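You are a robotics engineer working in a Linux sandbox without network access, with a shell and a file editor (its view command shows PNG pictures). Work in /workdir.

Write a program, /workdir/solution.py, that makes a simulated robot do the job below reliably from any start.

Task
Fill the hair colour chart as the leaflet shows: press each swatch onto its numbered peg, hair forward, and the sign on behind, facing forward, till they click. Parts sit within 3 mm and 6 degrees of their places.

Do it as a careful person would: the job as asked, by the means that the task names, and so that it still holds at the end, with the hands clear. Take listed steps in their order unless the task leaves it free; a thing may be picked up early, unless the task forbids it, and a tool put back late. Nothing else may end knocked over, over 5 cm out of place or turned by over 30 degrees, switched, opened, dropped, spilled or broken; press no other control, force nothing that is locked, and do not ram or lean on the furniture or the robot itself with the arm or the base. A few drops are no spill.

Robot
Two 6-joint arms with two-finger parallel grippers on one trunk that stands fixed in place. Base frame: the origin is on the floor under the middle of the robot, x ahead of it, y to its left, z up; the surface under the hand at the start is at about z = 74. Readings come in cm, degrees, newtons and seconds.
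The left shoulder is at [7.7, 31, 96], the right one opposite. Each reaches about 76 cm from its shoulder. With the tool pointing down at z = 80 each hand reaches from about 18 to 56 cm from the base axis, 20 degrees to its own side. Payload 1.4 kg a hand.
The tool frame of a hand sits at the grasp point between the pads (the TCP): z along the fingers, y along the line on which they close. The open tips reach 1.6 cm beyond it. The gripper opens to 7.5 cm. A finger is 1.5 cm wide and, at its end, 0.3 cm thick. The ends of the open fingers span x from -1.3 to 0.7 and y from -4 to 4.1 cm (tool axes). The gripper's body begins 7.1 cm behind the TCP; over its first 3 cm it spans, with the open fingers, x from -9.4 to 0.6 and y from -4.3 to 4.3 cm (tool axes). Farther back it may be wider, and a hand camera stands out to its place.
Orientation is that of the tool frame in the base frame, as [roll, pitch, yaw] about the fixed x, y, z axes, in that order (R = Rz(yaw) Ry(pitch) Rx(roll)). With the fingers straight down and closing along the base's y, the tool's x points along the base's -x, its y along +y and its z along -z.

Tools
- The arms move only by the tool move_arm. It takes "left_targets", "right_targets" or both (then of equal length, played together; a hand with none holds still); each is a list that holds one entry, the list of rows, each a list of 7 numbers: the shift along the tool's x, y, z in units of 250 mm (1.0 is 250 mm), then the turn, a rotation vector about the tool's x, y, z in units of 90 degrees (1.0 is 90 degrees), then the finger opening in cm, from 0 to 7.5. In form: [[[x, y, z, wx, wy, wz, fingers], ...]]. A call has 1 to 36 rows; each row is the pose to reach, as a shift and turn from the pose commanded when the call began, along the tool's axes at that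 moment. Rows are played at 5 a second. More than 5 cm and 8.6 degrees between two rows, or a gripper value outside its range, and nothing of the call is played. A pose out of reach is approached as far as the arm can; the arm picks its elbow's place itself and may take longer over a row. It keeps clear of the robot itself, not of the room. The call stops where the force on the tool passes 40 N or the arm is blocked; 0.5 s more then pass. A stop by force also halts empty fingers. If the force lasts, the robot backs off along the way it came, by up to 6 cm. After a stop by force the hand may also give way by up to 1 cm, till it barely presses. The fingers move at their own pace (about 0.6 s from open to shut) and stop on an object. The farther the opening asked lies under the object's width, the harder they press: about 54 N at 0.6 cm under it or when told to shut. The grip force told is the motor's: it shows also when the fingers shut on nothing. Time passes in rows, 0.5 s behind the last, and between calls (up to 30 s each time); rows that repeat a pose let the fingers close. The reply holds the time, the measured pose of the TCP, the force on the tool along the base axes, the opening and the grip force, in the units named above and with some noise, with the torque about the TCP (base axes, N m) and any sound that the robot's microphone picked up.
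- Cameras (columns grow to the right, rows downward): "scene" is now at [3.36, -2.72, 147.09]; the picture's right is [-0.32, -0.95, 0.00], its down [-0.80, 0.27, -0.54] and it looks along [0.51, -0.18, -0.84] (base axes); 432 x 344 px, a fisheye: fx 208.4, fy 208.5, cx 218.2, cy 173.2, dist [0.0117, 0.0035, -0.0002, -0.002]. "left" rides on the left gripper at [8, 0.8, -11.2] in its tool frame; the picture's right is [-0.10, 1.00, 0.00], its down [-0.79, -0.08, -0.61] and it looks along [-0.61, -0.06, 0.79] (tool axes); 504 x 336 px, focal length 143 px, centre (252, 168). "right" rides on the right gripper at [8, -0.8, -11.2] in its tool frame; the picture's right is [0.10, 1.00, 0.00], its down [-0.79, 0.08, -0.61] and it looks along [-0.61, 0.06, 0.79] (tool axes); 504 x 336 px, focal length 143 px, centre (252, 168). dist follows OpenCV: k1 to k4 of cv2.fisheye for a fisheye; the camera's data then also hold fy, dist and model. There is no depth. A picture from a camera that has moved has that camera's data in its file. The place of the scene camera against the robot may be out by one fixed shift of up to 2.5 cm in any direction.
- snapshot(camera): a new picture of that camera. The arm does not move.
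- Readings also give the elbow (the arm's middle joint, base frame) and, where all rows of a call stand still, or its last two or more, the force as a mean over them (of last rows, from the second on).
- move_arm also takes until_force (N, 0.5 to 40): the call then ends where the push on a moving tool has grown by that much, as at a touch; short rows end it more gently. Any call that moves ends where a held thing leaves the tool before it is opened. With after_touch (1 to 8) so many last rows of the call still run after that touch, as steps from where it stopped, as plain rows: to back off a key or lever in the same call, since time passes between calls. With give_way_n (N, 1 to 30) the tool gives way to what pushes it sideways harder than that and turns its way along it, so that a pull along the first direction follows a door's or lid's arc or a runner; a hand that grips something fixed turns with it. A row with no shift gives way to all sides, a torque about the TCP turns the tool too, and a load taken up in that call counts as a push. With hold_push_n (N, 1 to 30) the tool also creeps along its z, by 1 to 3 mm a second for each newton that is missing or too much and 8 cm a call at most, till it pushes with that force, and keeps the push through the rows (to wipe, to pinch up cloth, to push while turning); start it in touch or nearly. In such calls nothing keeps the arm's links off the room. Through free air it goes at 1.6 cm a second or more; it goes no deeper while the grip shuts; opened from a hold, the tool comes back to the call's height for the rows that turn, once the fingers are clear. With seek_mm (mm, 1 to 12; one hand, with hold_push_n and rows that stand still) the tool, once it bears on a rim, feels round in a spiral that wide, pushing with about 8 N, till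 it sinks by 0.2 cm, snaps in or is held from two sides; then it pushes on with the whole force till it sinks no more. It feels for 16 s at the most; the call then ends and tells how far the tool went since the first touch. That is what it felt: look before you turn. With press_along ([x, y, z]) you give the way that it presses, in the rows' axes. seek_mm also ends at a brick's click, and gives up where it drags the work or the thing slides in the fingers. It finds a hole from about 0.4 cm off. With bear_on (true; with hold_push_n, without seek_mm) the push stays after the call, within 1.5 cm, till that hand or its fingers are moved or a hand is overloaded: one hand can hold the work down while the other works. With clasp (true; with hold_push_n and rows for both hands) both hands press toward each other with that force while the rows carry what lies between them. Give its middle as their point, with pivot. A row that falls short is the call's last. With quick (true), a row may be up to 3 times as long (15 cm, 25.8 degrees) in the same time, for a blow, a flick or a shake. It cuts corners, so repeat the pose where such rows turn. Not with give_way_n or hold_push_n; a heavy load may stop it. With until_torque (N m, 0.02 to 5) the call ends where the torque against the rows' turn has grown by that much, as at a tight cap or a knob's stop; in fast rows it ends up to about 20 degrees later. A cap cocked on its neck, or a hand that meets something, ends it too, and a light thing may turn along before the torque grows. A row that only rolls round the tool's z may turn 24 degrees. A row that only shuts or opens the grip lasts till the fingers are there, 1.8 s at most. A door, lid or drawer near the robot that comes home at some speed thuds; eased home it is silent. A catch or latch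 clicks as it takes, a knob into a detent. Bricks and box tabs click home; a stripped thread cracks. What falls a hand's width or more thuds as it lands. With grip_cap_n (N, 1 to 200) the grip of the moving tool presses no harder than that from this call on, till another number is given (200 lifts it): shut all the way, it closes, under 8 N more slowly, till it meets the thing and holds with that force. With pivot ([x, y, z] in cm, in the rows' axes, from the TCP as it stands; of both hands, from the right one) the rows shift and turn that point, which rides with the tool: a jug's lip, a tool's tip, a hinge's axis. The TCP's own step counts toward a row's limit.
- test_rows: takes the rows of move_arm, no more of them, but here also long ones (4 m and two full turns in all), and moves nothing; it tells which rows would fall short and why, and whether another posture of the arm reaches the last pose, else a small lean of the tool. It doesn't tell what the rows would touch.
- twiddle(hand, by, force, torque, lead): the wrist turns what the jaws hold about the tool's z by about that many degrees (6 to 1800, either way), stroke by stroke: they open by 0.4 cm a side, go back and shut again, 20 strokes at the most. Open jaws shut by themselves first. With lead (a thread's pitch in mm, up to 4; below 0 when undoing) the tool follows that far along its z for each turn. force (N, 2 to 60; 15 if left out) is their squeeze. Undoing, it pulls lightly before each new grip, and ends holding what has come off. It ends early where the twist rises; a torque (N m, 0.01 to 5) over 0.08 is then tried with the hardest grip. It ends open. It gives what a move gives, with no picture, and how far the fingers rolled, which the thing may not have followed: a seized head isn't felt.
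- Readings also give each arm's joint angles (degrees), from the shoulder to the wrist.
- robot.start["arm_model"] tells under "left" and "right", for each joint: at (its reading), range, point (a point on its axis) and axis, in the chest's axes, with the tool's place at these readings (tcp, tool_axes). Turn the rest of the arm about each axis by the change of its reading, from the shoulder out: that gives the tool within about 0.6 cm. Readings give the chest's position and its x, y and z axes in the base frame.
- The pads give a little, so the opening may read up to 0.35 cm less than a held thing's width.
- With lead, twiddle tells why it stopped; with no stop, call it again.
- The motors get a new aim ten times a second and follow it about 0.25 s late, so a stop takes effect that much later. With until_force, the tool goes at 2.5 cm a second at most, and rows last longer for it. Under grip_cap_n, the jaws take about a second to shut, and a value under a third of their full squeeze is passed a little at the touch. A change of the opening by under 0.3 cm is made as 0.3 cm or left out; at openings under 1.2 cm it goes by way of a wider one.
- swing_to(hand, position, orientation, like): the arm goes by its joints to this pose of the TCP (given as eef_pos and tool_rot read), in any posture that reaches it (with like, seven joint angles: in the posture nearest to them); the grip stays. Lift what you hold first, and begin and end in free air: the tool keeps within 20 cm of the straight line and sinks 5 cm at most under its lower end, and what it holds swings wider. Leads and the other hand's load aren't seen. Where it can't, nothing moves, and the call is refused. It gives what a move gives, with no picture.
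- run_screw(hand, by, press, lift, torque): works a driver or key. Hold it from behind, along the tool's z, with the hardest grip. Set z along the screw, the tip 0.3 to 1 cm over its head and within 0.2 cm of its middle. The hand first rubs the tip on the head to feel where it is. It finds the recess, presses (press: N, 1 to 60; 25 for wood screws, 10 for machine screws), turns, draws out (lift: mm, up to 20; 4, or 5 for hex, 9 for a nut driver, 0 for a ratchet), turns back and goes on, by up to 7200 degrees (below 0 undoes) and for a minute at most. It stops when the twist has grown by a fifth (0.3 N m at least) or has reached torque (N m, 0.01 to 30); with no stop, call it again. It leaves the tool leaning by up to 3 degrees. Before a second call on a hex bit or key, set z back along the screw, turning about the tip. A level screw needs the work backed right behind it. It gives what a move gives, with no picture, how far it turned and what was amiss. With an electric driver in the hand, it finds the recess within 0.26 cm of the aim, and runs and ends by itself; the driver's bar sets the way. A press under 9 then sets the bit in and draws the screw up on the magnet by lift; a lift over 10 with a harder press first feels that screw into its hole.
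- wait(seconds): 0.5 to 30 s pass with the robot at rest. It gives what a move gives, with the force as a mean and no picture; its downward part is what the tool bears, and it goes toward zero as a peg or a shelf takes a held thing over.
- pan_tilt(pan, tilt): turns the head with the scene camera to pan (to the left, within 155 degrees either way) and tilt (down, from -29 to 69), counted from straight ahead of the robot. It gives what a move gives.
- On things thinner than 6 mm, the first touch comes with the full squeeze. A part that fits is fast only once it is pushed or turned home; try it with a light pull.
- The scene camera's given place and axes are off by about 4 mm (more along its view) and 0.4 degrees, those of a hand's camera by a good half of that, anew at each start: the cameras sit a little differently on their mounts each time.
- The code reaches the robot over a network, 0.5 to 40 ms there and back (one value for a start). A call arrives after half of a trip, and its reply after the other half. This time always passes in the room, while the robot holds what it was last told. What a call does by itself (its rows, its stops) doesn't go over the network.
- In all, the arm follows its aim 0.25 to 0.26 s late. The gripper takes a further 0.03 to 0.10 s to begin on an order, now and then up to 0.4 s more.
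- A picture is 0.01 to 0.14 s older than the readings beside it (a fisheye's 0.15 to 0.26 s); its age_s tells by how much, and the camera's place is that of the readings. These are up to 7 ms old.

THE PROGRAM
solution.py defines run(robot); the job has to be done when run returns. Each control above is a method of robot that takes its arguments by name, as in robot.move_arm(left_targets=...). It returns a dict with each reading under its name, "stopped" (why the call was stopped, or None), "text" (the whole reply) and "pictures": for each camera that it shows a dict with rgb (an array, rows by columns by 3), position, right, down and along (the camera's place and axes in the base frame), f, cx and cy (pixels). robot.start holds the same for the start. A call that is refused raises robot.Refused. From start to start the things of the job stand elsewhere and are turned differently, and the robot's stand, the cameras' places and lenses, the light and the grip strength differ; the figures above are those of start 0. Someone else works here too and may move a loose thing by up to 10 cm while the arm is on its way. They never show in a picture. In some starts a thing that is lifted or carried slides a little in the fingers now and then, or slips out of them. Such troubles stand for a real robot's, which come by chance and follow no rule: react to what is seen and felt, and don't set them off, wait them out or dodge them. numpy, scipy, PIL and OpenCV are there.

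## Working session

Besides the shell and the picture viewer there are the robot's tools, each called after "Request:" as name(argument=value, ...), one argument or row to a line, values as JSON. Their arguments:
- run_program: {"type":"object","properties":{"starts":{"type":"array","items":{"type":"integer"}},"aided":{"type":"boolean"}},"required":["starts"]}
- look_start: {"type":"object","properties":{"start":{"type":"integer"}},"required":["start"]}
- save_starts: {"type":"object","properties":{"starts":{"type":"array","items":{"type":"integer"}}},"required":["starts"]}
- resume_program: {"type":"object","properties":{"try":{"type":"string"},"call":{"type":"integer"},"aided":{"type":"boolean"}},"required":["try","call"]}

Start 0 reads:
t: 0.0
left_eef_pos: [27.51, 44.48, 95.85]
left_tool_rot: [179.8, -0.4, -179.9]
left_force: [0.1, 0.1, 0.1]
left_torque: [0.01, -0.04, 0.01]
left_width: 7.49
left_grasp_force: 0.1
left_joint angles: [-29.1, 5.8, 0.0, 103.4, 71.0, 90.3, -29.0]
left_elbow: [10.1, 32.31, 122.32]
right_eef_pos: [25.08, -47.91, 101.4]
right_tool_rot: [-179.5, 0.0, 179.9]
right_force: [0.4, 0.5, -0.1]
right_torque: [0.0, -0.02, 0.0]
right_width: 7.49
right_grasp_force: 0.0
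right_joint angles: [-37.1, 5.2, 0.0, 91.4, 83.0, 90.4, -37.1]
right_elbow: [9.5, -32.71, 122.32]
chest position: [-0.01, 0.0, 95.98]
chest axes: [[1.0, -0.0004, 0.0], [0.0004, 1.0, 0.0], [0.0, 0.0, 1.0]]
head pan, tilt: [-18.8, 57.1]
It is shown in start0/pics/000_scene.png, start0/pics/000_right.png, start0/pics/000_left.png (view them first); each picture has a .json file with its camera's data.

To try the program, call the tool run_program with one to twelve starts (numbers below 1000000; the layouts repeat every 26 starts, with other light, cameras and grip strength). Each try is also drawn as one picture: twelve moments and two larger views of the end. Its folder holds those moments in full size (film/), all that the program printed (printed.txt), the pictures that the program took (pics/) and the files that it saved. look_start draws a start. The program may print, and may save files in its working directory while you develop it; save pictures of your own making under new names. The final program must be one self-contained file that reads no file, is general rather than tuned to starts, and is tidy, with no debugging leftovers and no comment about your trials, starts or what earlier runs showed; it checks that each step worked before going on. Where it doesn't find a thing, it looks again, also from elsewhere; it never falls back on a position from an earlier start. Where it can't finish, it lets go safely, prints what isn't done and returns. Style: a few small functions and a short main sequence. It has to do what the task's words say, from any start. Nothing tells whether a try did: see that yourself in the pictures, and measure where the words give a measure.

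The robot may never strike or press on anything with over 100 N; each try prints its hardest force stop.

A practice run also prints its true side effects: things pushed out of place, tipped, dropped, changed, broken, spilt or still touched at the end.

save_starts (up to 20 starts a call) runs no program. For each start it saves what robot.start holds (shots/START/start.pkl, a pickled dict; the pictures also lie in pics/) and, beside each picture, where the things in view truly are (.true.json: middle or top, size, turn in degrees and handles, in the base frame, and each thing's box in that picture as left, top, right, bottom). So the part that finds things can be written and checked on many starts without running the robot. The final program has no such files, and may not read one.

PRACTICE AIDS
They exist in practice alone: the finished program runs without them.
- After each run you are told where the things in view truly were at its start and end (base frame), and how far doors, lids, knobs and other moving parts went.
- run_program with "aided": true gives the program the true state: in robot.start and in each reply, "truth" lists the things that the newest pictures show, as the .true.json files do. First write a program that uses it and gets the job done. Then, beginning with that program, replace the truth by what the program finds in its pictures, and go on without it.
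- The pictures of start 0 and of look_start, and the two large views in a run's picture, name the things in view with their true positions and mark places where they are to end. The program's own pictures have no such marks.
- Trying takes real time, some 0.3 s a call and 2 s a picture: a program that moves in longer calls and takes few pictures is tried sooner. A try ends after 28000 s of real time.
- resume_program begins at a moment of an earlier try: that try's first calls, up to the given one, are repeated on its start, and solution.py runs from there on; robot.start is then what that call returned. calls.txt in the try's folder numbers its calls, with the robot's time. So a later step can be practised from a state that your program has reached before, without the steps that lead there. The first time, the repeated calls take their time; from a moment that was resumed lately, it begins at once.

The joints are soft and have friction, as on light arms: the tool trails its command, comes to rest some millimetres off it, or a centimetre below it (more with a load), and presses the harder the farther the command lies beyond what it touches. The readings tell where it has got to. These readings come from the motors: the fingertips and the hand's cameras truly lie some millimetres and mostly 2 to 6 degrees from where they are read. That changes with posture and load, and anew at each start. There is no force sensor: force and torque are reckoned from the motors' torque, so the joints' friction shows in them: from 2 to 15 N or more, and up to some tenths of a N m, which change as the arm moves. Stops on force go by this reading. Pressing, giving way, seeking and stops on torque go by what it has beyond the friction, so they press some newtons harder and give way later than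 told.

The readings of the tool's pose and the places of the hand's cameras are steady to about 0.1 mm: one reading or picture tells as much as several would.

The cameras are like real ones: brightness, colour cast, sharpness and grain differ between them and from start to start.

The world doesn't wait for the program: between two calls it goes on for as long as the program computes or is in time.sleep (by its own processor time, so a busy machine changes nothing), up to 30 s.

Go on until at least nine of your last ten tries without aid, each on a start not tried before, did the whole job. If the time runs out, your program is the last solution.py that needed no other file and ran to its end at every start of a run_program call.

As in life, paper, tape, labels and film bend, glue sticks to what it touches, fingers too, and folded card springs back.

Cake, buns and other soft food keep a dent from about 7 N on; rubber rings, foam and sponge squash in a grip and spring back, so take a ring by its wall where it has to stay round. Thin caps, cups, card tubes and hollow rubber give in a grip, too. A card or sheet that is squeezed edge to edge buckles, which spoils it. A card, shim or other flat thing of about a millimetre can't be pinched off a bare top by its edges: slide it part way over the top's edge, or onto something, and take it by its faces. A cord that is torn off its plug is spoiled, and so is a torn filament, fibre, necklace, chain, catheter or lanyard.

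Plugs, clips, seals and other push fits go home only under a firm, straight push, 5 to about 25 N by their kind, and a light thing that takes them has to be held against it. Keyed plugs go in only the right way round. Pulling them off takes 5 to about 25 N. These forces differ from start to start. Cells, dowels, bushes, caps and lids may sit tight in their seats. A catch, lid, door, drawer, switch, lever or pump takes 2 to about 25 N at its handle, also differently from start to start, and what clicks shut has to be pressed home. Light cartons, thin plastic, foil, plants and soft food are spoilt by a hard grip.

```bash
cd /workdir; ls -laR . | head -50; cat start0/pics/*.json; nproc; free -g; python3 -c "import cv2, scipy, numpy; print(cv2.__version__, scipy.__version__, numpy.__version__)"
```

```text
.:
total 16
drwxr-xr-x  4 agent agent 4096 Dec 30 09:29 .
drwxr-xr-x 22 root  root  4096 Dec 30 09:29 ..
drwxr-xr-x  2 agent agent 4096 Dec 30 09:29 pics
drwxr-xr-x  3 agent agent 4096 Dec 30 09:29 start0

./pics:
total 8
drwxr-xr-x 2 agent agent 4096 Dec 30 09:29 .
drwxr-xr-x 4 agent agent 4096 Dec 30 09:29 ..

./start0:
total 12
drwxr-xr-x 3 agent agent 4096 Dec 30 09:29 .
drwxr-xr-x 4 agent agent 4096 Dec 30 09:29 ..
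drwxr-xr-x 2 agent agent 4096 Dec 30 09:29 pics

./start0/pics:
total 756
drwxr-xr-x 2 agent agent   4096 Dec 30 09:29 .
drwxr-xr-x 3 agent agent   4096 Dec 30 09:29 ..
-rw-r--r-- 1 agent agent    197 Jan  1  1970 000_left.json
-rw-r--r-- 1 agent agent 261191 Jan  1  1970 000_left.png
-rw-r--r-- 1 agent agent    195 Jan  1  1970 000_right.json
-rw-r--r-- 1 agent agent 247104 Jan  1  1970 000_right.png
-rw-r--r-- 1 agent agent    270 Jan  1  1970 000_scene.json
-rw-r--r-- 1 agent agent 239300 Jan  1  1970 000_scene.png
{"position": [19.57, 45.26, 107.03], "right": [0.0956, 0.9954, 0.0038], "down": [0.7902, -0.0781, 0.6078], "along": [0.6053, -0.0552, -0.7941], "f": 143.4, "cx": 252.0, "cy": 168.0, "age_s": 0.113}{"position": [17.11, -48.6, 112.53], "right": [-0.0967, 0.9952, -0.008], "down": [0.7858, 0.0812, 0.6131], "along": [0.6109, 0.053, -0.7899], "f": 143.4, "cx": 252.0, "cy": 168.0, "age_s": 0.099}{"position": [3.36, -2.72, 147.09], "right": [-0.3228, -0.9465, 0.0], "down": [-0.7951, 0.2712, -0.5425], "along": [0.5134, -0.1751, -0.8401], "f": 208.4, "cx": 218.2, "cy": 173.2, "fy": 208.5, "dist": [0.0117, 0.0035, -0.0002, -0.002], "model": "fisheye", "age_s": 0.2}2
               total        used        free      shared  buff/cache   available
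Mem:               3           0           3           0           0           3
Swap:              0           0           0
4.12.0 1.16.1 2.3.5
```

View /workdir/start0/pics/000_scene.png

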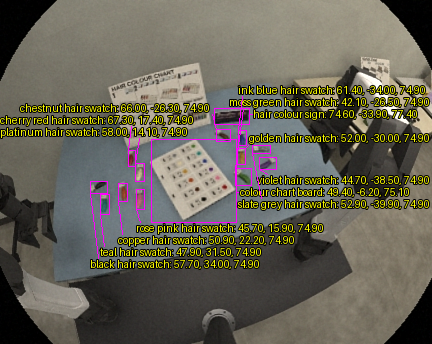

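View /workdir/start0/pics/000_right.png

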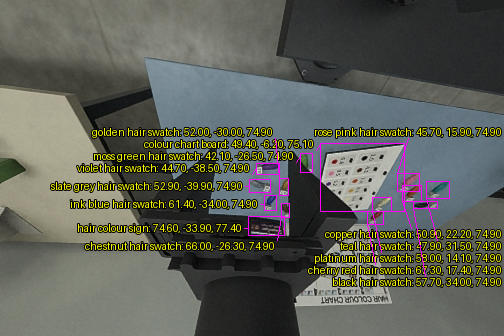

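View /workdir/start0/pics/000_left.png

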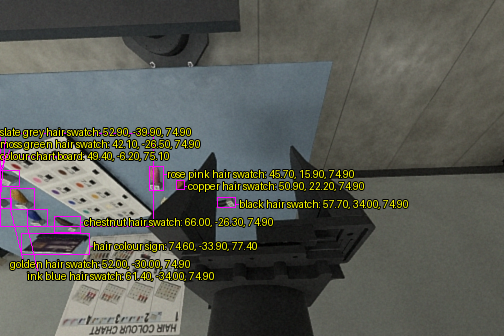

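Request:
save_starts(
  starts=[0,1,2,3,4,5,6,7,8,9,10,11,12],
)

```text
shots/0: start.pkl, pics/000_scene.true.json, pics/000_right.true.json, pics/000_left.true.json
shots/1: start.pkl, pics/000_scene.true.json, pics/000_right.true.json, pics/000_left.true.json
shots/2: start.pkl, pics/000_scene.true.json, pics/000_right.true.json, pics/000_left.true.json
shots/3: start.pkl, pics/000_scene.true.json, pics/000_right.true.json, pics/000_left.true.json
shots/4: start.pkl, pics/000_scene.true.json, pics/000_right.true.json, pics/000_left.true.json
shots/5: start.pkl, pics/000_scene.true.json, pics/000_right.true.json, pics/000_left.true.json
shots/6: start.pkl, pics/000_scene.true.json, pics/000_right.true.json, pics/000_left.true.json
shots/7: start.pkl, pics/000_scene.true.json, pics/000_right.true.json, pics/000_left.true.json
shots/8: start.pkl, pics/000_scene.true.json, pics/000_right.true.json, pics/000_left.true.json
shots/9: start.pkl, pics/000_scene.true.json, pics/000_right.true.json, pics/000_left.true.json
shots/10: start.pkl, pics/000_scene.true.json, pics/000_right.true.json, pics/000_left.true.json
shots/11: start.pkl, pics/000_scene.true.json, pics/000_right.true.json, pics/000_left.true.json
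shots/12: start.pkl, pics/000_scene.true.json, pics/000_right.true.json, pics/000_left.true.json
```

Request:
look_start(
  start=1,
)

```text
t: 0.0
left_eef_pos: [31.9, 9.98, 95.92]
left_tool_rot: [-179.5, 0.3, 179.8]
left_force: [-0.3, -0.4, 0.2]
left_torque: [-0.02, -0.01, -0.03]
left_width: 7.5
left_grasp_force: 0.0
left_joint angles: [33.3, 19.6, 0.0, 86.1, 73.7, 89.8, 33.2]
left_elbow: [15.09, 23.99, 120.89]
right_eef_pos: [24.43, -48.95, 100.27]
right_tool_rot: [-179.5, 0.1, 179.9]
right_force: [0.1, 0.9, 0.4]
right_torque: [0.01, 0.0, -0.01]
right_width: 7.5
right_grasp_force: 0.1
right_joint angles: [-39.5, 5.2, 0.0, 94.0, 80.5, 90.3, -39.5]
right_elbow: [9.39, -32.79, 122.3]
chest position: [0.0, 0.01, 95.99]
chest axes: [[1.0, -0.0004, 0.0], [0.0004, 1.0, 0.0], [0.0, 0.0, 1.0]]
head pan, tilt: [-20.1, 51.9]
pictures: runs/002_start1/pics/000_scene.png, runs/002_start1/pics/000_right.png, runs/002_start1/pics/000_left.png
```

```bash
cd /workdir; ls -R shots/0; cat shots/0/pics/000_scene.true.json; python3 -c "
import pickle
s=pickle.load(open('shots/0/start.pkl','rb'))
for k,v in s.items():
    if k!='pictures': print(k, repr(v))
for k,v in s['pictures'].items():
    print(k,{a:(b if a!='rgb' else b.shape) for a,b in v.items()})
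"
python3 -c "
from PIL import Image
im=Image.open('shots/0/pics/000_scene.png'); im.crop((60,40,320,250)).resize((1300,1050),Image.LANCZOS).save('/tmp/a.png')"
```

```text
shots/0:
pics
start.pkl

shots/0/pics:
000_left.json
000_left.png
000_left.true.json
000_right.json
000_right.png
000_right.true.json
000_scene.json
000_scene.png
000_scene.true.json
{"time_s": 0.0, "things": [{"name": "colour chart board", "centre": [49.4, -6.2, 75.1], "size": [31.0, 23.0, 2.2], "yaw": 15.0, "tilt": 0, "foot_top_z": [74.0, 76.2], "box": [151, 139, 236, 222]}, {"name": "rose pink hair swatch", "centre": [45.7, 15.9, 74.9], "size": [2.8, 7.4, 1.8], "yaw": -103.0, "tilt": 0, "foot_top_z": [74.0, 75.8], "box": [136, 189, 144, 209]}, {"name": "copper hair swatch", "centre": [50.9, 22.2, 74.9], "size": [2.8, 7.4, 1.8], "yaw": -86.0, "tilt": 0, "foot_top_z": [74.0, 75.8], "box": [118, 183, 127, 201]}, {"name": "teal hair swatch", "centre": [47.9, 31.5, 74.9], "size": [2.8, 7.4, 1.8], "yaw": -97.0, "tilt": 0, "foot_top_z": [74.0, 75.8], "box": [100, 194, 109, 214]}, {"name": "platinum hair swatch", "centre": [58.0, 14.1, 74.9], "size": [2.8, 7.4, 1.8], "yaw": -108.0, "tilt": 0, "foot_top_z": [74.0, 75.8], "box": [135, 163, 144, 181]}, {"name": "cherry red hair swatch", "centre": [67.3, 17.4, 74.9], "size": [2.8, 7.4, 1.8], "yaw": -98.0, "tilt": 0, "foot_top_z": [74.0, 75.8], "box": [128, 150, 135, 166]}, {"name": "black hair swatch", "centre": [57.7, 34.0, 74.9], "size": [2.8, 7.4, 1.8], "yaw": 21.0, "tilt": 0, "foot_top_z": [74.0, 75.8], "box": [90, 181, 107, 193]}, {"name": "moss green hair swatch", "centre": [42.1, -26.5, 74.9], "size": [2.8, 7.4, 1.8], "yaw": -58.0, "tilt": 0, "foot_top_z": [74.0, 75.8], "box": [235, 168, 251, 185]}, {"name": "golden hair swatch", "centre": [52.0, -30.0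, 74.9], "size": [2.8, 7.4, 1.8], "yaw": -102.0, "tilt": 0, "foot_top_z": [74.0, 75.8], "box": [237, 148, 245, 164]}, {"name": "violet hair swatch", "centre": [44.7, -38.5, 74.9], "size": [2.8, 7.4, 1.8], "yaw": -165.0, "tilt": 0, "foot_top_z": [74.0, 75.8], "box": [259, 157, 276, 169]}, {"name": "chestnut hair swatch", "centre": [66.0, -26.3, 74.9], "size": [2.8, 7.4, 1.8], "yaw": -56.0, "tilt": 0, "foot_top_z": [74.0, 75.8], "box": [216, 129, 230, 141]}, {"name": "ink blue hair swatch", "centre": [61.4, -34.0, 74.9], "size": [2.8, 7.4, 1.8], "yaw": -101.0, "tilt": 0, "foot_top_z": [74.0, 75.8], "box": [238, 130, 246, 145]}, {"name": "slate grey hair swatch", "centre": [52.9, -39.9, 74.9], "size": [2.8, 7.4, 1.8], "yaw": -13.0, "tilt": 0, "foot_top_z": [74.0, 75.8], "box": [252, 145, 270, 153]}, {"name": "hair colour sign", "centre": [74.6, -33.9, 77.4], "size": [17.0, 2.2, 6.8], "yaw": -99.0, "tilt": 0, "foot_top_z": [74.0, 80.8], "box": [214, 108, 249, 124]}]}stopped None
text 't: 0.0\nleft_eef_pos: [27.51, 44.48, 95.85]\nleft_tool_rot: [179.8, -0.4, -179.9]\nleft_force: [0.1, 0.1, 0.1]\nleft_torque: [0.01, -0.04, 0.01]\nleft_width: 7.49\nleft_grasp_force: 0.1\nleft_joint angles: [-29.1, 5.8, 0.0, 103.4, 71.0, 90.3, -29.0]\nleft_elbow: [10.1, 32.31, 122.32]\nright_eef_pos: [25.08, -47.91, 101.4]\nright_tool_rot: [-179.5, 0.0, 179.9]\nright_force: [0.4, 0.5, -0.1]\nright_torque: [0.0, -0.02, 0.0]\nright_width: 7.49\nright_grasp_force: 0.0\nright_joint angles: [-37.1, 5.2, 0.0, 91.4, 83.0, 90.4, -37.1]\nright_elbow: [9.5, -32.71, 122.32]\nchest position: [-0.01, 0.0, 95.98]\nchest axes: [[1.0, -0.0004, 0.0], [0.0004, 1.0, 0.0], [0.0, 0.0, 1.0]]\nhead pan, tilt: [-18.8, 57.1]'
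t 0.0
left_eef_pos [27.51, 44.48, 95.85]
left_tool_rot [179.8, -0.4, -179.9]
left_force [0.1, 0.1, 0.1]
left_torque [0.01, -0.04, 0.01]
left_width 7.49
left_grasp_force 0.1
left_joint angles [-29.1, 5.8, 0.0, 103.4, 71.0, 90.3, -29.0]
left_elbow [10.1, 32.31, 122.32]
right_eef_pos [25.08, -47.91, 101.4]
right_tool_rot [-179.5, 0.0, 179.9]
right_force [0.4, 0.5, -0.1]
right_torque [0.0, -0.02, 0.0]
right_width 7.49
right_grasp_force 0.0
right_joint angles [-37.1, 5.2, 0.0, 91.4, 83.0, 90.4, -37.1]
right_elbow [9.5, -32.71, 122.32]
chest position [-0.01, 0.0, 95.98]
chest axes [[1.0, -0.0004, 0.0], [0.0004, 1.0, 0.0], [0.0, 0.0, 1.0]]
head pan, tilt [-18.8, 57.1]
arm_model {'left': {'at': [-29.06, 5.79, 0.0, 103.44, 71.01, 90.35, -28.98], 'range': [[-148.0, 173.0], [-88.0, 118.0], [0.0, 0.0], [2.0, 175.0], [-88.0, 88.0], [2.0, 178.0], [-118.0, 118.0]], 'point': [[6.0, 30.0, -4.09], [7.75, 30.97, 0.0], [7.75, 30.97, 0.0], [10.08, 32.26, 26.27], [32.03, 44.46, 23.86], [35.45, 46.36, 16.44], [31.97, 44.46, 12.93]], 'axis': [[0.0, 0.0, -1.0], [-0.4857, 0.8741, 0.0], [0.0, 0.0, 0.0], [-0.4857, 0.8741, 0.0], [-0.4857, 0.8741, 0.0], [0.8741, 0.4857, -0.0042], [0.0066, -0.0033, 1.0]], 'slides': [False, False, False, False, False, False, False], 'tcp': [27.49, 44.49, -0.14], 'tool_axes': [[-1.0, -0.0014, 0.0066], [-0.0013, 1.0, 0.0033], [-0.0066, 0.0033, -1.0]]}, 'right': {'at': [-37.14, 5.19, 0.0, 91.44, 83.05, 90.36, -37.07], 'range': [[-148.0, 173.0], [-88.0, 118.0], [0.0, 0.0], [2.0, 175.0], [-88.0, 88.0], [2.0, 178.0], [-118.0, 118.0]], 'point': [[6.0, -30.0, -4.09], [7.6, -31.21, 0.0], [7.6, -31.21, 0.0], [9.5, -32.65, 26.29], [29.45, -47.76, 29.42], [32.63, -50.17, 22.04], [29.49, -47.81, 18.49]], 'axis': [[0.0, 0.0, 1.0], [0.6037, 0.7972, 0.0], [0.0, 0.0, 0.0], [0.6037, 0.7972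, 0.0], [0.6037, 0.7972, 0.0], [-0.7972, 0.6037, -0.0055], [0.0006, -0.0084, -1.0]], 'slides': [False, False, False, False, False, False, False], 'tcp': [25.1, -47.92, 5.39], 'tool_axes': [[-1.0, 0.0011, -0.0006], [0.0011, 1.0, -0.0084], [0.0006, -0.0084, -1.0]]}}
scene {'position': array([  3.36,  -2.72, 147.09]), 'right': array([-0.3228, -0.9465,  0.    ]), 'down': array([-0.7951,  0.2712, -0.5425]), 'along': array([ 0.5134, -0.1751, -0.8401]), 'f': 208.4, 'cx': 218.2, 'cy': 173.2, 'fy': 208.5, 'dist': array([ 0.0117,  0.0035, -0.0002, -0.002 ]), 'model': 'fisheye', 'age_s': 0.2, 'rgb': (344, 432, 3)}
right {'position': array([ 17.11, -48.6 , 112.53]), 'right': array([-0.0967,  0.9952, -0.008 ]), 'down': array([0.7858, 0.0812, 0.6131]), 'along': array([ 0.6109,  0.053 , -0.7899]), 'f': 143.4, 'cx': 252.0, 'cy': 168.0, 'age_s': 0.099, 'rgb': (336, 504, 3)}
left {'position': array([ 19.57,  45.26, 107.03]), 'right': array([0.0956, 0.9954, 0.0038]), 'down': array([ 0.7902, -0.0781,  0.6078]), 'along': array([ 0.6053, -0.0552, -0.7941]), 'f': 143.4, 'cx': 252.0, 'cy': 168.0, 'age_s': 0.113, 'rgb': (336, 504, 3)}
```

View /tmp/a.png

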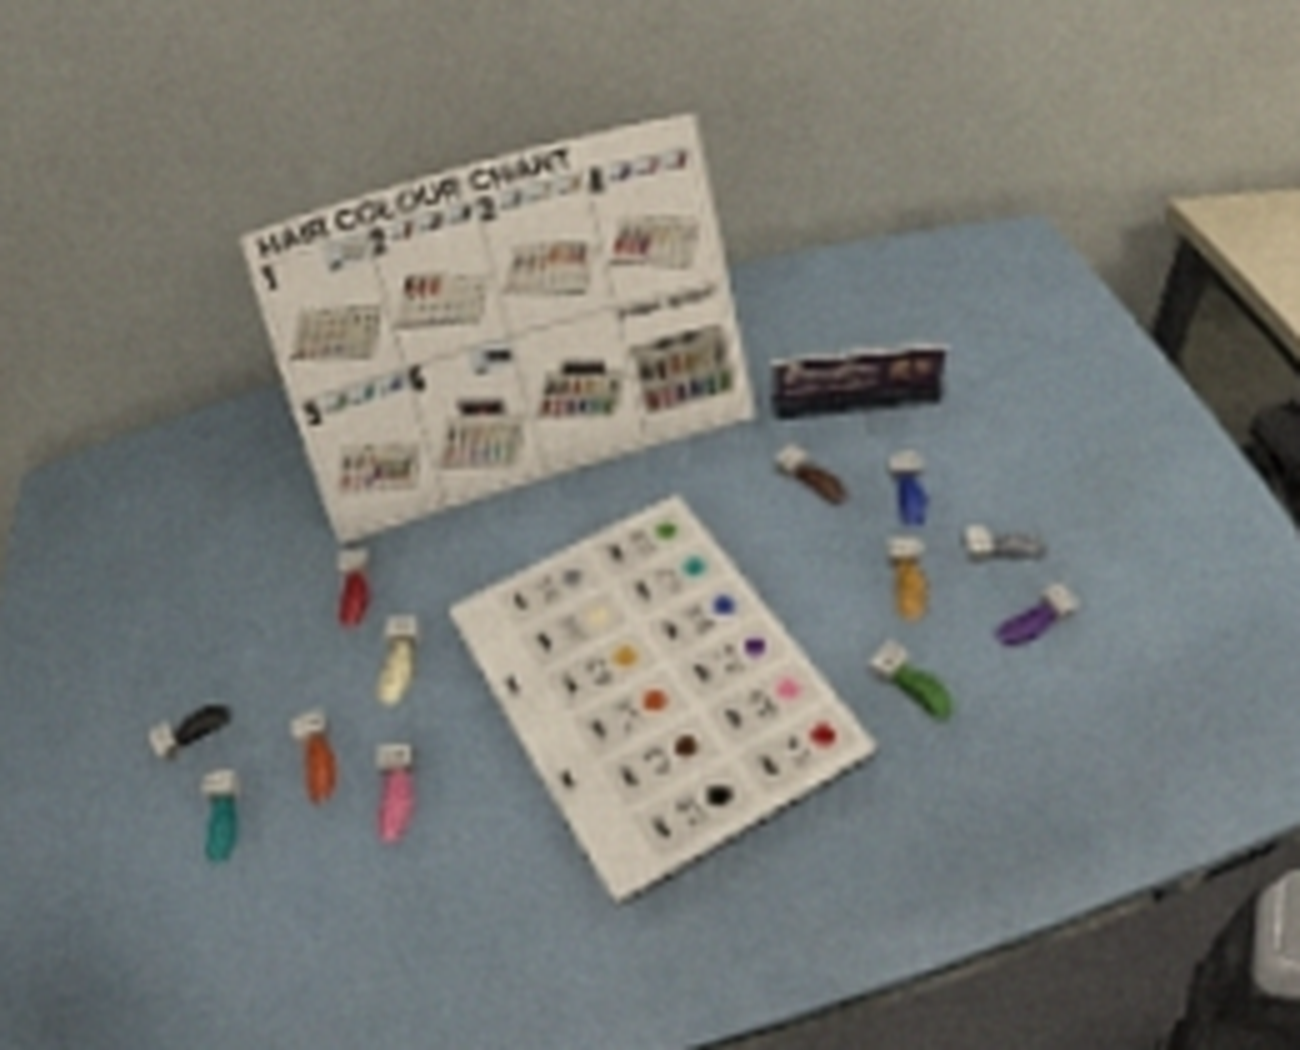

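Request:
save_starts(
  starts=[13,14,15,16,17,18,19,20,21,22,23,24,25],
)

```text
shots/13: start.pkl, pics/000_scene.true.json, pics/000_right.true.json, pics/000_left.true.json
shots/14: start.pkl, pics/000_scene.true.json, pics/000_right.true.json, pics/000_left.true.json
shots/15: start.pkl, pics/000_scene.true.json, pics/000_right.true.json, pics/000_left.true.json
shots/16: start.pkl, pics/000_scene.true.json, pics/000_right.true.json, pics/000_left.true.json
shots/17: start.pkl, pics/000_scene.true.json, pics/000_right.true.json, pics/000_left.true.json
shots/18: start.pkl, pics/000_scene.true.json, pics/000_right.true.json, pics/000_left.true.json
shots/19: start.pkl, pics/000_scene.true.json, pics/000_right.true.json, pics/000_left.true.json
shots/20: start.pkl, pics/000_scene.true.json, pics/000_right.true.json, pics/000_left.true.json
shots/21: start.pkl, pics/000_scene.true.json, pics/000_right.true.json, pics/000_left.true.json
shots/22: start.pkl, pics/000_scene.true.json, pics/000_right.true.json, pics/000_left.true.json
shots/23: start.pkl, pics/000_scene.true.json, pics/000_right.true.json, pics/000_left.true.json
shots/24: start.pkl, pics/000_scene.true.json, pics/000_right.true.json, pics/000_left.true.json
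shots/25: start.pkl, pics/000_scene.true.json, pics/000_right.true.json, pics/000_left.true.json
```

```bash
cd /workdir; python3 -c "
from PIL import Image
W=Image.new('RGB',(432*4,344*3))
for i in range(12):
    W.paste(Image.open(f'shots/{i+1}/pics/000_scene.png'),((i%4)*432,(i//4)*344))
W.save('/tmp/a.png')"
```

```text
(no output)
```

View /tmp/a.png

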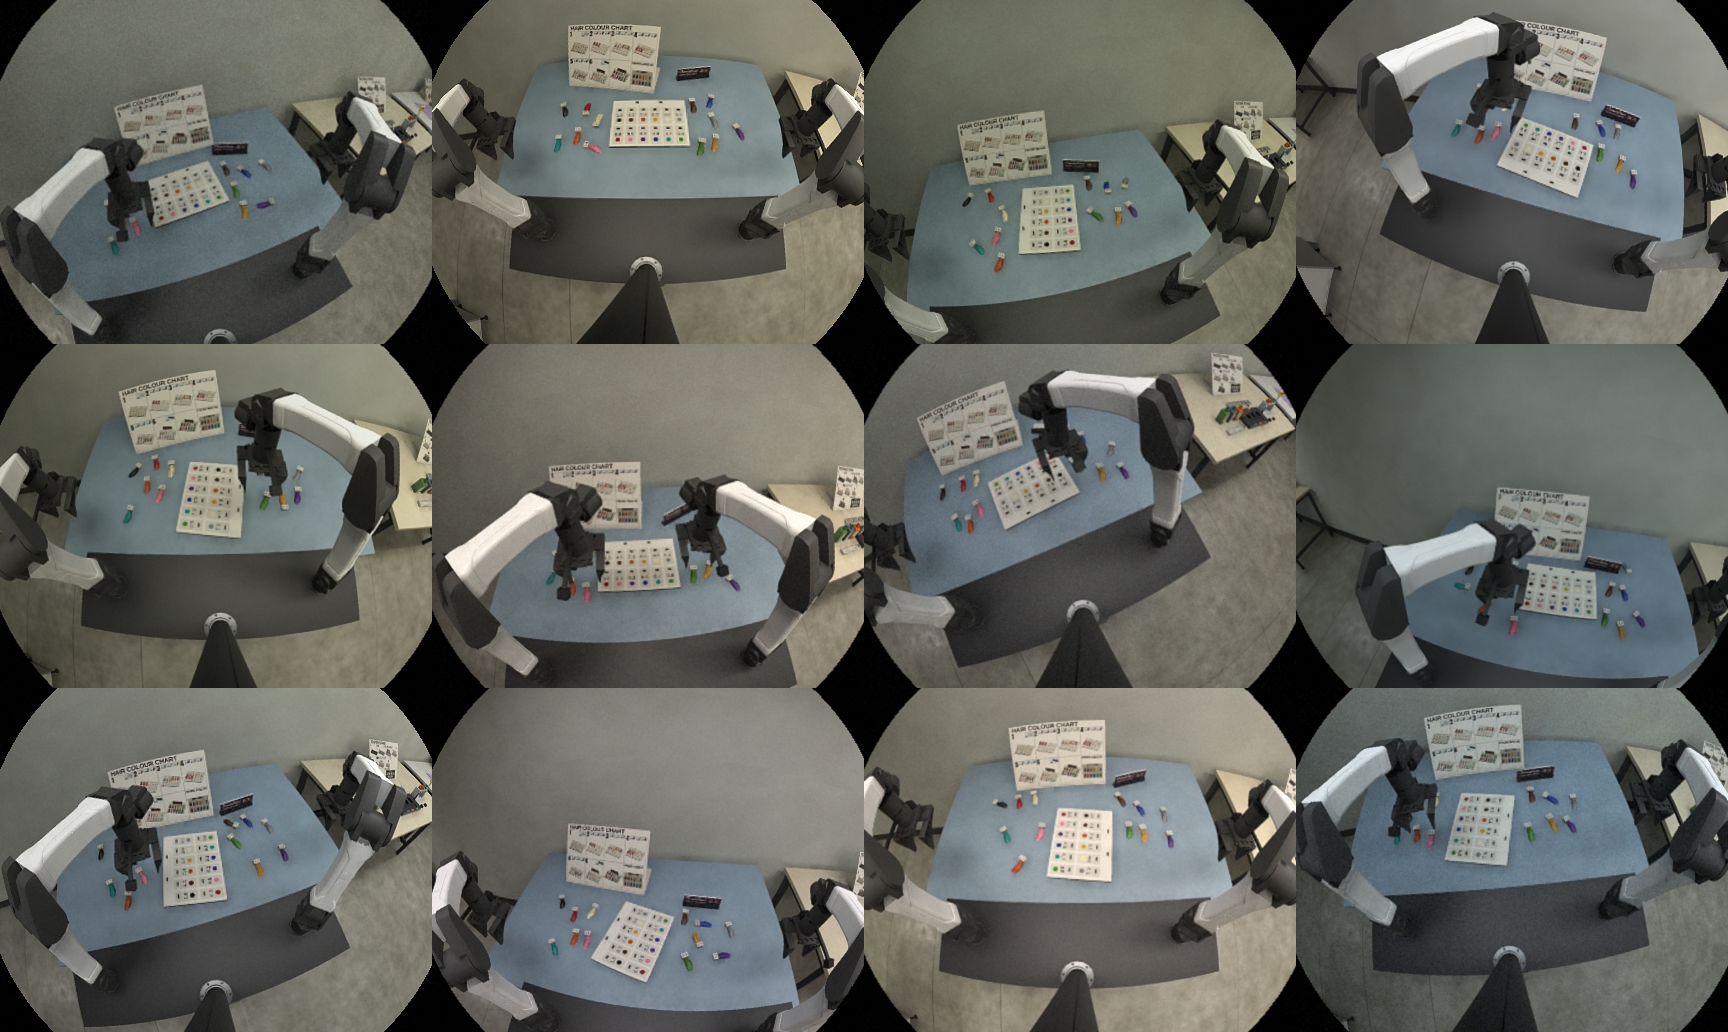

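```bash
cd /workdir; cat > /tmp/t.py <<'E'
import json,pickle,numpy as np,collections
D=collections.defaultdict(dict)
for s in range(26):
    for c in ('scene','left','right'):
        for t in json.load(open(f'shots/{s}/pics/000_{c}.true.json'))['things']:
            D[t['name']][s]=t
for n,d in D.items():
    a=np.array([t['centre']+[t['yaw']] for t in d.values()])
    print(n,len(d),'min',a.min(0),'max',a.max(0), set(tuple(t['size']) for t in d.values()))
    print('   yaws',a[:,3].astype(int).tolist())
for s in range(26):
    st=pickle.load(open(f'shots/{s}/start.pkl','rb'))
    b=D['colour chart board'].get(s); g=D['hair colour sign'].get(s)
    print(s,b and (b['centre'],b['yaw']),g and (g['centre'],g['yaw']),st['left_eef_pos'],st['right_eef_pos'],st['head pan, tilt'],st['chest position'],st['pictures']['scene']['f'],st['pictures']['left']['f'],st['pictures']['right']['f'])
E
python3 /tmp/t.py
```

```text
colour chart board 26 min [  37.8  -10.9   75.1 -178. ] max [ 53.5  13.3  75.1 175. ] {(31.0, 23.0, 2.2)}
   yaws [15, -87, -90, -9, 83, 173, -91, 94, -90, -10, -17, 175, 169, -91, -92, -88, -178, -10, -175, 172, -88, 19, -90, -7, -168, -18]
rose pink hair swatch 26 min [  33.6    6.    74.9 -112. ] max [52.1 32.5 74.9 87. ] {(2.8, 7.4, 1.8)}
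   yaws [-103, -77, -21, -112, -89, -103, -82, -79, -82, -70, -83, -98, -97, -105, -89, -81, -84, -79, -74, -37, -79, 87, -70, -71, -98, -95]
copper hair swatch 26 min [  33.1   15.7   74.9 -120. ] max [51.9 39.  74.9 91. ] {(2.8, 7.4, 1.8)}
   yaws [-86, -89, -92, -116, -87, -86, -79, -96, -112, -105, -91, -120, -85, -95, -90, 91, -66, -90, -63, -90, -91, -90, -100, -86, -100, -90]
teal hair swatch 26 min [  34.2   27.2   74.9 -174. ] max [47.9 45.3 74.9 63. ] {(2.8, 7.4, 1.8)}
   yaws [-97, -78, -91, -45, -90, -104, -110, -80, -174, -80, -54, -62, -84, -60, -100, -90, -93, -48, -87, -79, -89, -71, -104, -79, 63, -51]
platinum hair swatch 26 min [  49.8    8.4   74.9 -136. ] max [ 68.6  31.8  74.9 115. ] {(2.8, 7.4, 1.8)}
   yaws [-108, -93, 82, -76, -108, -87, -98, -106, -102, -136, -106, -75, -93, -86, -103, -52, -132, 108, 115, -106, -77, -100, -88, -115, -92, -100]
cherry red hair swatch 26 min [  48.8   15.5   74.9 -116. ] max [67.3 39.6 74.9 92. ] {(2.8, 7.4, 1.8)}
   yaws [-98, -67, 92, -72, -91, -73, -66, -94, -109, -83, -85, -77, -115, -79, -75, -100, -61, -94, -82, -88, -81, -88, -116, -83, -79, -85]
black hair swatch 26 min [  47.7   24.7   74.9 -174. ] max [ 66.   48.4  74.9 138. ] {(2.8, 7.4, 1.8)}
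   yaws [21, -3, -68, -124, -74, -125, 42, -102, -96, -92, -67, -17, -71, -118, -90, -75, 55, 123, -164, 138, 48, -69, -174, -110, 117, -68]
moss green hair swatch 26 min [  37.   -31.6   74.9 -112. ] max [ 51.6  -7.   74.9 177. ] {(2.8, 7.4, 1.8)}
   yaws [-58, -97, -101, -52, -86, -111, -96, -65, -95, -66, -64, -88, -78, 82, -90, -82, -86, -102, -72, -112, -70, -91, -72, 177, -102, -87]
golden hair swatch 26 min [  32.8  -37.6   74.9 -127. ] max [ 52.  -14.   74.9 109. ] {(2.8, 7.4, 1.8)}
   yaws [-102, -101, -99, -104, -99, 93, -115, -101, -76, -91, 109, -84, -70, -127, -105, -117, -79, -101, -99, -75, -102, -104, -93, -90, -101, -89]
violet hair swatch 26 min [  34.9  -48.6   74.9 -165. ] max [ 50.3 -16.7  74.9 177. ] {(2.8, 7.4, 1.8)}
   yaws [-165, 177, -64, -76, -82, -99, -59, -86, -50, -93, 11, -88, -62, -85, -106, -76, -60, -85, 22, 177, -59, -62, -53, -113, -148, 60]
chestnut hair swatch 26 min [  52.2  -32.3   74.9 -120. ] max [ 66.   -8.2  74.9 128. ] {(2.8, 7.4, 1.8)}
   yaws [-56, -89, -83, -92, -86, -91, -120, -102, -110, 128, -95, -61, -86, -82, -66, -90, -115, -74, 102, -103, -80, -92, -94, -97, -101, -91]
ink blue hair swatch 26 min [  45.8  -39.1   74.9 -107. ] max [ 64.2 -17.   74.9 104. ] {(2.8, 7.4, 1.8)}
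   yaws [-101, -61, -107, 79, -60, -73, -92, -98, -71, -69, 2, -62, -36, -98, -79, -66, -82, 104, -83, 85, -89, 67, -96, -85, -81, -81]
slate grey hair swatch 26 min [  48.5  -45.8   74.9 -153. ] max [ 69.8 -25.4  74.9 110. ] {(2.8, 7.4, 1.8)}
   yaws [-13, -64, -70, 59, -90, -119, -84, -127, 110, -77, -75, -88, -88, -104, -62, -153, -83, -91, 93, -75, 110, -72, -60, 12, -121, -72]
hair colour sign 26 min [  64.9  -33.9   74.8 -121. ] max [ 79.1 -14.1  77.4  60. ] {(17.0, 2.2, 6.8)}
   yaws [-99, -107, -76, -107, -91, -103, -61, 60, -96, -82, -93, -69, -83, -91, -91, -70, -84, -111, -86, -121, -94, -105, -94, -108, -80, -86]
0 ([49.4, -6.2, 75.1], 15.0) ([74.6, -33.9, 77.4], -99.0) [27.51, 44.48, 95.85] [25.08, -47.91, 101.4] [-18.8, 57.1] [-0.01, 0.0, 95.98] 208.4 143.4 143.4
1 ([53.0, -5.5, 75.1], -87.0) ([67.5, -32.0, 77.4], -107.0) [31.9, 9.98, 95.92] [24.43, -48.95, 100.27] [-20.1, 51.9] [0.0, 0.01, 95.99] 208.4 143.4 143.4
2 ([50.9, -0.9, 75.1], -90.0) ([79.1, -22.3, 77.4], -76.0) [25.91, 46.49, 95.7] [26.71, -45.99, 95.58] [-0.3, 68.8] [0.01, 0.01, 96.01] 208.4 143.4 143.4
3 ([49.2, -1.1, 75.1], -9.0) ([71.7, -20.6, 77.4], -107.0) [26.75, 45.46, 101.85] [25.65, -46.93, 98.45] [-15.0, 47.2] [-0.01, -0.0, 96.0] 208.4 143.4 143.4
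4 ([38.7, -0.3, 75.1], 83.0) ([66.5, -27.6, 77.4], -91.0) [30.3, 14.47, 99.91] [27.1, -45.75, 99.87] [16.2, 68.8] [0.01, 0.01, 95.99] 208.4 143.4 143.4
5 ([41.0, 1.8, 75.1], 173.0) ([73.5, -18.6, 77.4], -103.0) [26.05, 46.85, 95.81] [31.55, -10.63, 96.02] [-1.0, 66.7] [0.0, 0.01, 95.99] 208.4 143.4 143.4
6 ([48.6, 0.4, 75.1], -91.0) ([73.2, -19.7, 77.4], -61.0) [30.35, 14.28, 99.56] [35.02, -17.86, 95.86] [-5.2, 46.8] [-0.0, 0.01, 96.0] 208.4 143.4 143.4
7 ([44.9, -0.1, 75.1], 94.0) ([72.2, -18.0, 74.8], 60.0) [26.32, 46.05, 95.81] [31.72, -10.72, 96.01] [-24.2, 68.8] [0.0, -0.0, 95.99] 208.4 143.4 143.4
8 ([52.5, -5.3, 75.1], -90.0) ([67.6, -24.1, 77.4], -96.0) [30.54, 13.16, 95.86] [31.26, -53.72, 95.75] [13.1, 38.7] [0.0, 0.02, 95.99] 208.4 143.4 143.4
9 ([41.8, -4.8, 75.1], -10.0) ([65.7, -32.1, 77.4], -82.0) [32.18, 9.41, 95.97] [30.13, -54.83, 96.1] [-17.9, 60.4] [0.01, 0.0, 96.0] 208.4 143.4 143.4
10 ([45.7, 10.9, 75.1], -17.0) ([64.9, -16.7, 77.4], -93.0) [22.3, 50.17, 102.16] [29.24, -41.43, 95.75] [6.0, 40.4] [-0.01, -0.0, 95.99] 208.4 143.4 143.4
11 ([42.7, -1.7, 75.1], 175.0) ([76.4, -24.7, 77.4], -69.0) [26.96, 45.27, 101.55] [25.66, -47.45, 95.86] [-0.3, 65.2] [0.01, 0.0, 96.0] 208.4 143.4 143.4
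12 ([43.9, 6.6, 75.1], 169.0) ([67.6, -17.9, 77.4], -83.0) [33.14, 21.68, 95.93] [28.19, -43.59, 98.76] [-5.5, 68.8] [-0.0, -0.0, 95.99] 208.4 143.4 143.4
13 ([43.7, -1.8, 75.1], -91.0) ([72.0, -22.2, 77.4], -91.0) [26.29, 45.92, 98.09] [34.9, -18.38, 95.94] [10.1, 62.4] [0.01, 0.0, 95.99] 208.4 143.4 143.4
14 ([50.7, -1.8, 75.1], -92.0) ([65.7, -26.9, 77.4], -91.0) [32.54, 8.17, 95.88] [35.3, -17.5, 95.87] [-13.3, 59.1] [-0.01, 0.01, 96.01] 208.4 143.4 143.4
15 ([53.5, 4.0, 75.1], -88.0) ([74.0, -20.7, 77.4], -70.0) [33.13, 21.39, 95.8] [28.11, -43.57, 98.77] [-8.2, 42.5] [-0.01, 0.0, 95.99] 208.4 143.4 143.4
16 ([37.8, -5.4, 75.1], -178.0) ([71.8, -21.8, 77.4], -84.0) [26.73, 45.54, 95.88] [25.76, -46.89, 98.56] [17.7, 44.9] [0.0, 0.01, 96.01] 208.4 143.4 143.4
17 ([43.5, 2.4, 75.1], -10.0) ([68.3, -27.4, 77.4], -111.0) [29.85, 14.73, 102.74] [26.69, -45.95, 95.79] [3.9, 63.2] [-0.03, -0.01, 95.99] 208.4 143.4 143.4
18 ([41.8, -10.9, 75.1], -175.0) ([70.1, -23.7, 77.4], -86.0) [32.03, 9.71, 95.97] [27.3, -57.53, 96.02] [9.8, 68.8] [0.01, 0.01, 96.0] 208.4 143.4 143.4
19 ([39.1, -1.0, 75.1], 172.0) ([70.5, -17.9, 77.4], -121.0) [27.1, 45.52, 95.86] [25.64, -47.17, 95.82] [-11.0, 68.8] [-0.02, -0.0, 96.0] 208.4 143.4 143.4
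20 ([48.9, 9.3, 75.1], -88.0) ([72.9, -17.7, 77.4], -94.0) [22.99, 50.25, 95.7] [29.04, -42.11, 97.99] [25.6, 37.1] [-0.01, 0.01, 96.0] 208.4 143.4 143.4
21 ([53.2, 4.1, 75.1], 19.0) ([77.5, -14.1, 77.4], -105.0) [25.02, 48.14, 95.86] [27.44, -44.56, 99.4] [15.1, 57.7] [0.01, 0.02, 96.0] 208.4 143.4 143.4
22 ([48.9, -1.1, 75.1], -90.0) ([69.2, -14.4, 77.4], -94.0) [35.0, 18.53, 95.97] [26.47, -46.41, 99.44] [22.7, 65.8] [0.0, -0.01, 96.01] 208.4 143.4 143.4
23 ([44.8, 13.3, 75.1], -7.0) ([71.9, -17.3, 77.4], -108.0) [21.81, 50.96, 95.82] [29.47, -40.83, 95.58] [-11.4, 42.9] [-0.0, 0.0, 96.0] 208.4 143.4 143.4
24 ([40.6, 0.8, 75.1], -168.0) ([73.3, -26.8, 77.4], -80.0) [31.24, 11.35, 95.97] [26.66, -45.63, 97.95] [-22.3, 46.5] [-0.01, 0.01, 96.0] 208.4 143.4 143.4
25 ([46.7, 0.0, 75.1], -18.0) ([65.6, -28.3, 77.4], -86.0) [31.53, 10.82, 96.0] [26.56, -45.86, 95.8] [-22.8, 61.3] [0.0, 0.02, 96.0] 208.4 143.4 143.4
```

```bash
cd /workdir; ls; for c in scene left right; do python3 -c "
import json
for t in json.load(open('shots/7/pics/000_$c.true.json'))['things']:
    if 'sign' in t['name']: print('$c',t)
"; done
python3 -c "
from PIL import Image
W=Image.new('RGB',(1512,1008))
W.paste(Image.open('shots/7/pics/000_right.png').resize((1512,1008),Image.LANCZOS),(0,0))
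W.save('/tmp/a.png')"
```

```text
pics
runs
shots
start0
scene {'name': 'hair colour sign', 'centre': [72.2, -18.0, 74.8], 'size': [17.0, 2.2, 6.8], 'yaw': 60.0, 'tilt': 100, 'foot_top_z': [73.2, 76.5], 'box': [167, 79, 205, 91]}
left {'name': 'hair colour sign', 'centre': [72.2, -18.0, 74.8], 'size': [17.0, 2.2, 6.8], 'yaw': 60.0, 'tilt': 100, 'foot_top_z': [73.2, 76.5], 'box': [86, 231, 137, 248]}
right {'name': 'hair colour sign', 'centre': [72.2, -18.0, 74.8], 'size': [17.0, 2.2, 6.8], 'yaw': 60.0, 'tilt': 100, 'foot_top_z': [73.2, 76.5], 'box': [209, 209, 253, 231]}
```

View /tmp/a.png

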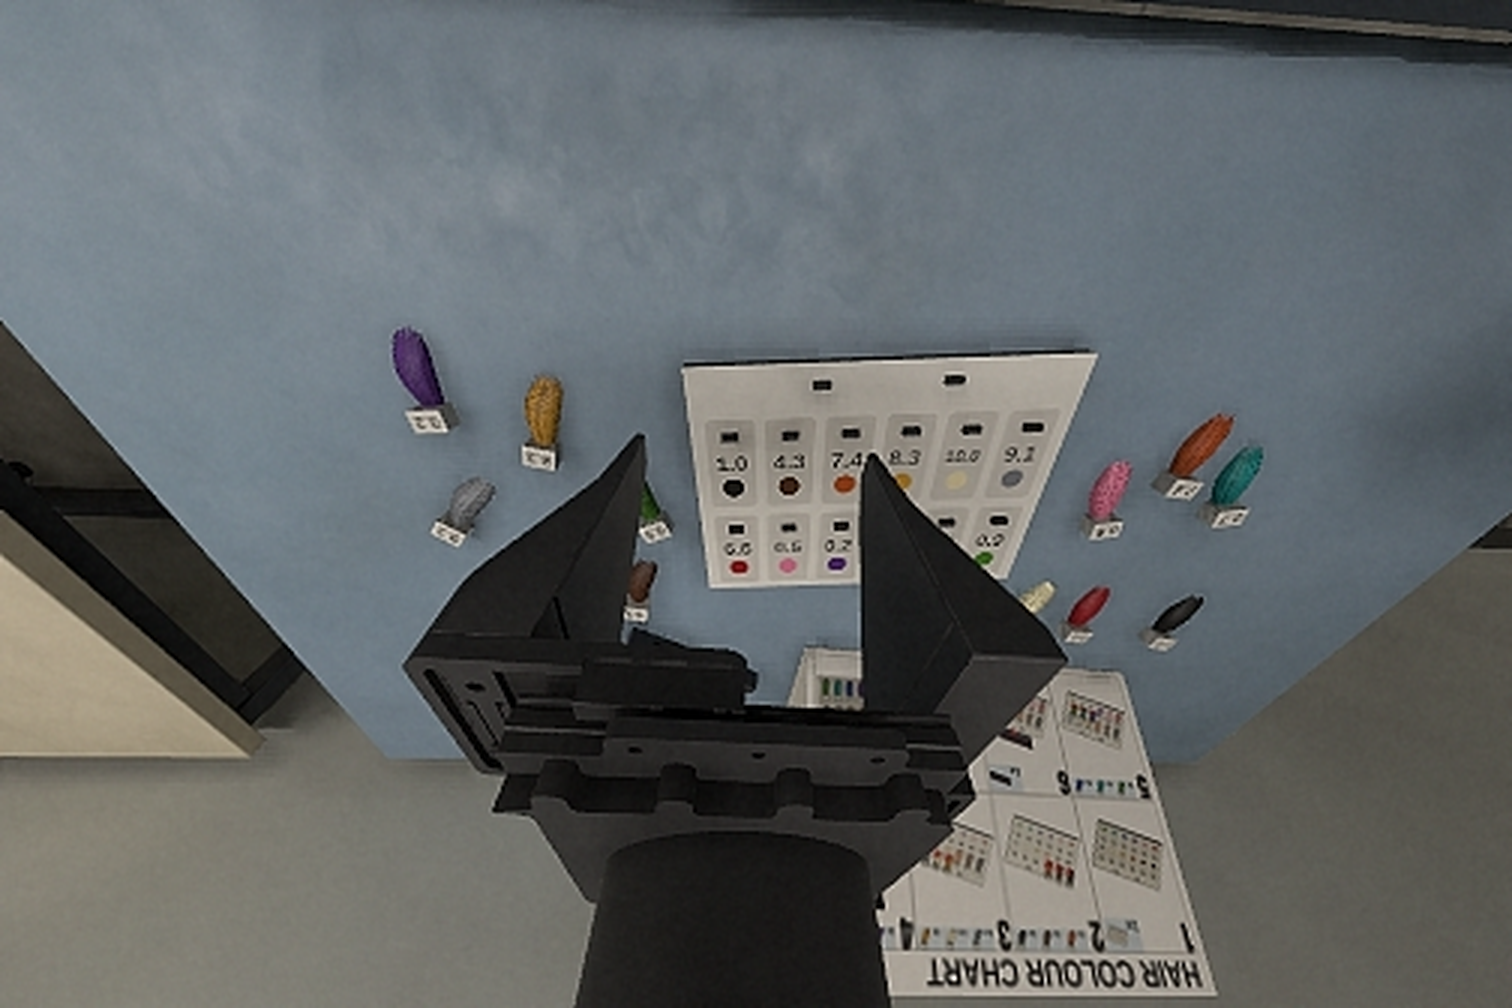

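```bash
mkdir -p /workdir/dev; cd /workdir/dev; cat > kin.py <<'E'
import numpy as np
from scipy.spatial.transform import Rotation as Rot

def rot(v):
    return Rot.from_rotvec(np.radians(np.asarray(v,float))).as_matrix()
def pose(R=np.eye(3), p=(0,0,0)):
    T=np.eye(4); T[:3,:3]=R; T[:3,3]=p; return T
def inv(T):
    return pose(T[:3,:3].T, -T[:3,:3].T@T[:3,3])
def unit(v):
    v=np.asarray(v,float); return v/np.linalg.norm(v)
J=[0,1,3,4,5,6]
class Kin:
    def __init__(s,start,side):
        m=start['arm_model'][side]
        c=np.array(start['chest position'])
        s.at=np.array(m['at'])[J]; s.rng=np.array(m['range'])[J]
        s.pt=np.array(m['point'])[J]+c; s.ax=np.array([unit(a) for a in np.array(m['axis'])[J]])
        s.T0=pose(Rot.from_matrix(np.array(m['tool_axes']).T).as_matrix(),np.array(m['tcp'])+c)
    def fk(s,q,all=False):
        T=np.eye(4); L=[]
        for i in range(6):
            R=rot(s.ax[i]*(q[i]-s.at[i]))
            L.append((T[:3,:3]@s.pt[i]+T[:3,3],T[:3,:3]@s.ax[i]))
            T=T@pose(R,s.pt[i]-R@s.pt[i])
        return (T@s.T0,L) if all else T@s.T0
def reading(r,side):
    return pose(Rot.from_euler('xyz',r[side+'_tool_rot'],degrees=True).as_matrix(),r[side+'_eef_pos'])
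def cam_pose(p):
    return pose(Rot.from_matrix(np.array([p['right'],p['down'],p['along']]).T).as_matrix(),p['position'])
E
cat > /tmp/t.py <<'E'
import sys; sys.path.insert(0,'/workdir/dev')
from kin import *
import pickle
np.set_printoptions(precision=3,suppress=True,linewidth=150)
for s in (0,1,5):
  st=pickle.load(open(f'/workdir/shots/{s}/start.pkl','rb'))
  for side in ('left','right'):
    k=Kin(st,side)
    T,L=k.fk([0,0,90,90,90,0],True)
    print(s,side,T[:3].ravel())
    if s==0:
      for p,a in L: print('   ',p,a)
    print('  cam in tool',(inv(reading(st,side))@cam_pose(st['pictures'][side]))[:3].T.ravel())
E
python3 /tmp/t.py
```

```text
0 left [ -1.      0.      0.     28.095   0.      1.     -0.     29.997  -0.     -0.     -1.    104.351]
    [ 5.99 30.   91.89] [ 0.  0. -1.]
    [ 7.991 29.998 95.98 ] [0. 1. 0.]
    [  7.99   29.994 122.385] [0. 1. 0.]
    [ 32.496  29.996 128.38 ] [ 0.  1. -0.]
    [ 36.439  29.996 120.977] [ 1. -0. -0.]
    [ 32.489  30.004 117.45 ] [-0.  0.  1.]
  cam in tool [ -0.097   0.995  -0.001  -0.786  -0.077  -0.614  -0.611  -0.059   0.79    8.016   0.833 -11.121]
0 right [ -1.     -0.     -0.     28.092  -0.      1.     -0.    -29.999   0.     -0.     -1.    104.349]
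    [  5.99 -30.    91.89] [0. 0. 1.]
    [  7.996 -29.999  95.98 ] [-0.  1.  0.]
    [  7.992 -29.999 122.378] [-0.  1.  0.]
    [ 32.49  -30.    128.376] [-0.  1.  0.]
    [ 36.438 -30.001 120.974] [-1. -0.  0.]
    [ 32.491 -29.993 117.446] [-0. -0. -1.]
  cam in tool [  0.098   0.995  -0.001  -0.786   0.077  -0.614  -0.611   0.061   0.789   7.969  -0.801 -11.123]
1 left [ -1.     -0.     -0.     28.099  -0.      1.     -0.     30.011   0.     -0.     -1.    104.355]
  cam in tool [ -0.099   0.995  -0.     -0.787  -0.078  -0.613  -0.61   -0.061   0.79    7.975   0.725 -11.129]
1 right [ -1.     -0.      0.     28.101  -0.      1.      0.    -29.995  -0.      0.     -1.    104.368]
  cam in tool [  0.096   0.995  -0.     -0.788   0.076  -0.612  -0.609   0.059   0.791   7.939  -0.791 -11.157]
5 left [ -1.      0.      0.     28.098   0.      1.     -0.     30.009  -0.     -0.     -1.    104.364]
  cam in tool [ -0.098   0.995  -0.001  -0.786  -0.079  -0.613  -0.61   -0.059   0.79    8.016   0.751 -11.121]
5 right [ -1.     -0.     -0.     28.104  -0.      1.      0.    -29.997   0.      0.     -1.    104.359]
  cam in tool [  0.097   0.995  -0.002  -0.786   0.075  -0.613  -0.61    0.061   0.79    7.958  -0.768 -11.128]
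```

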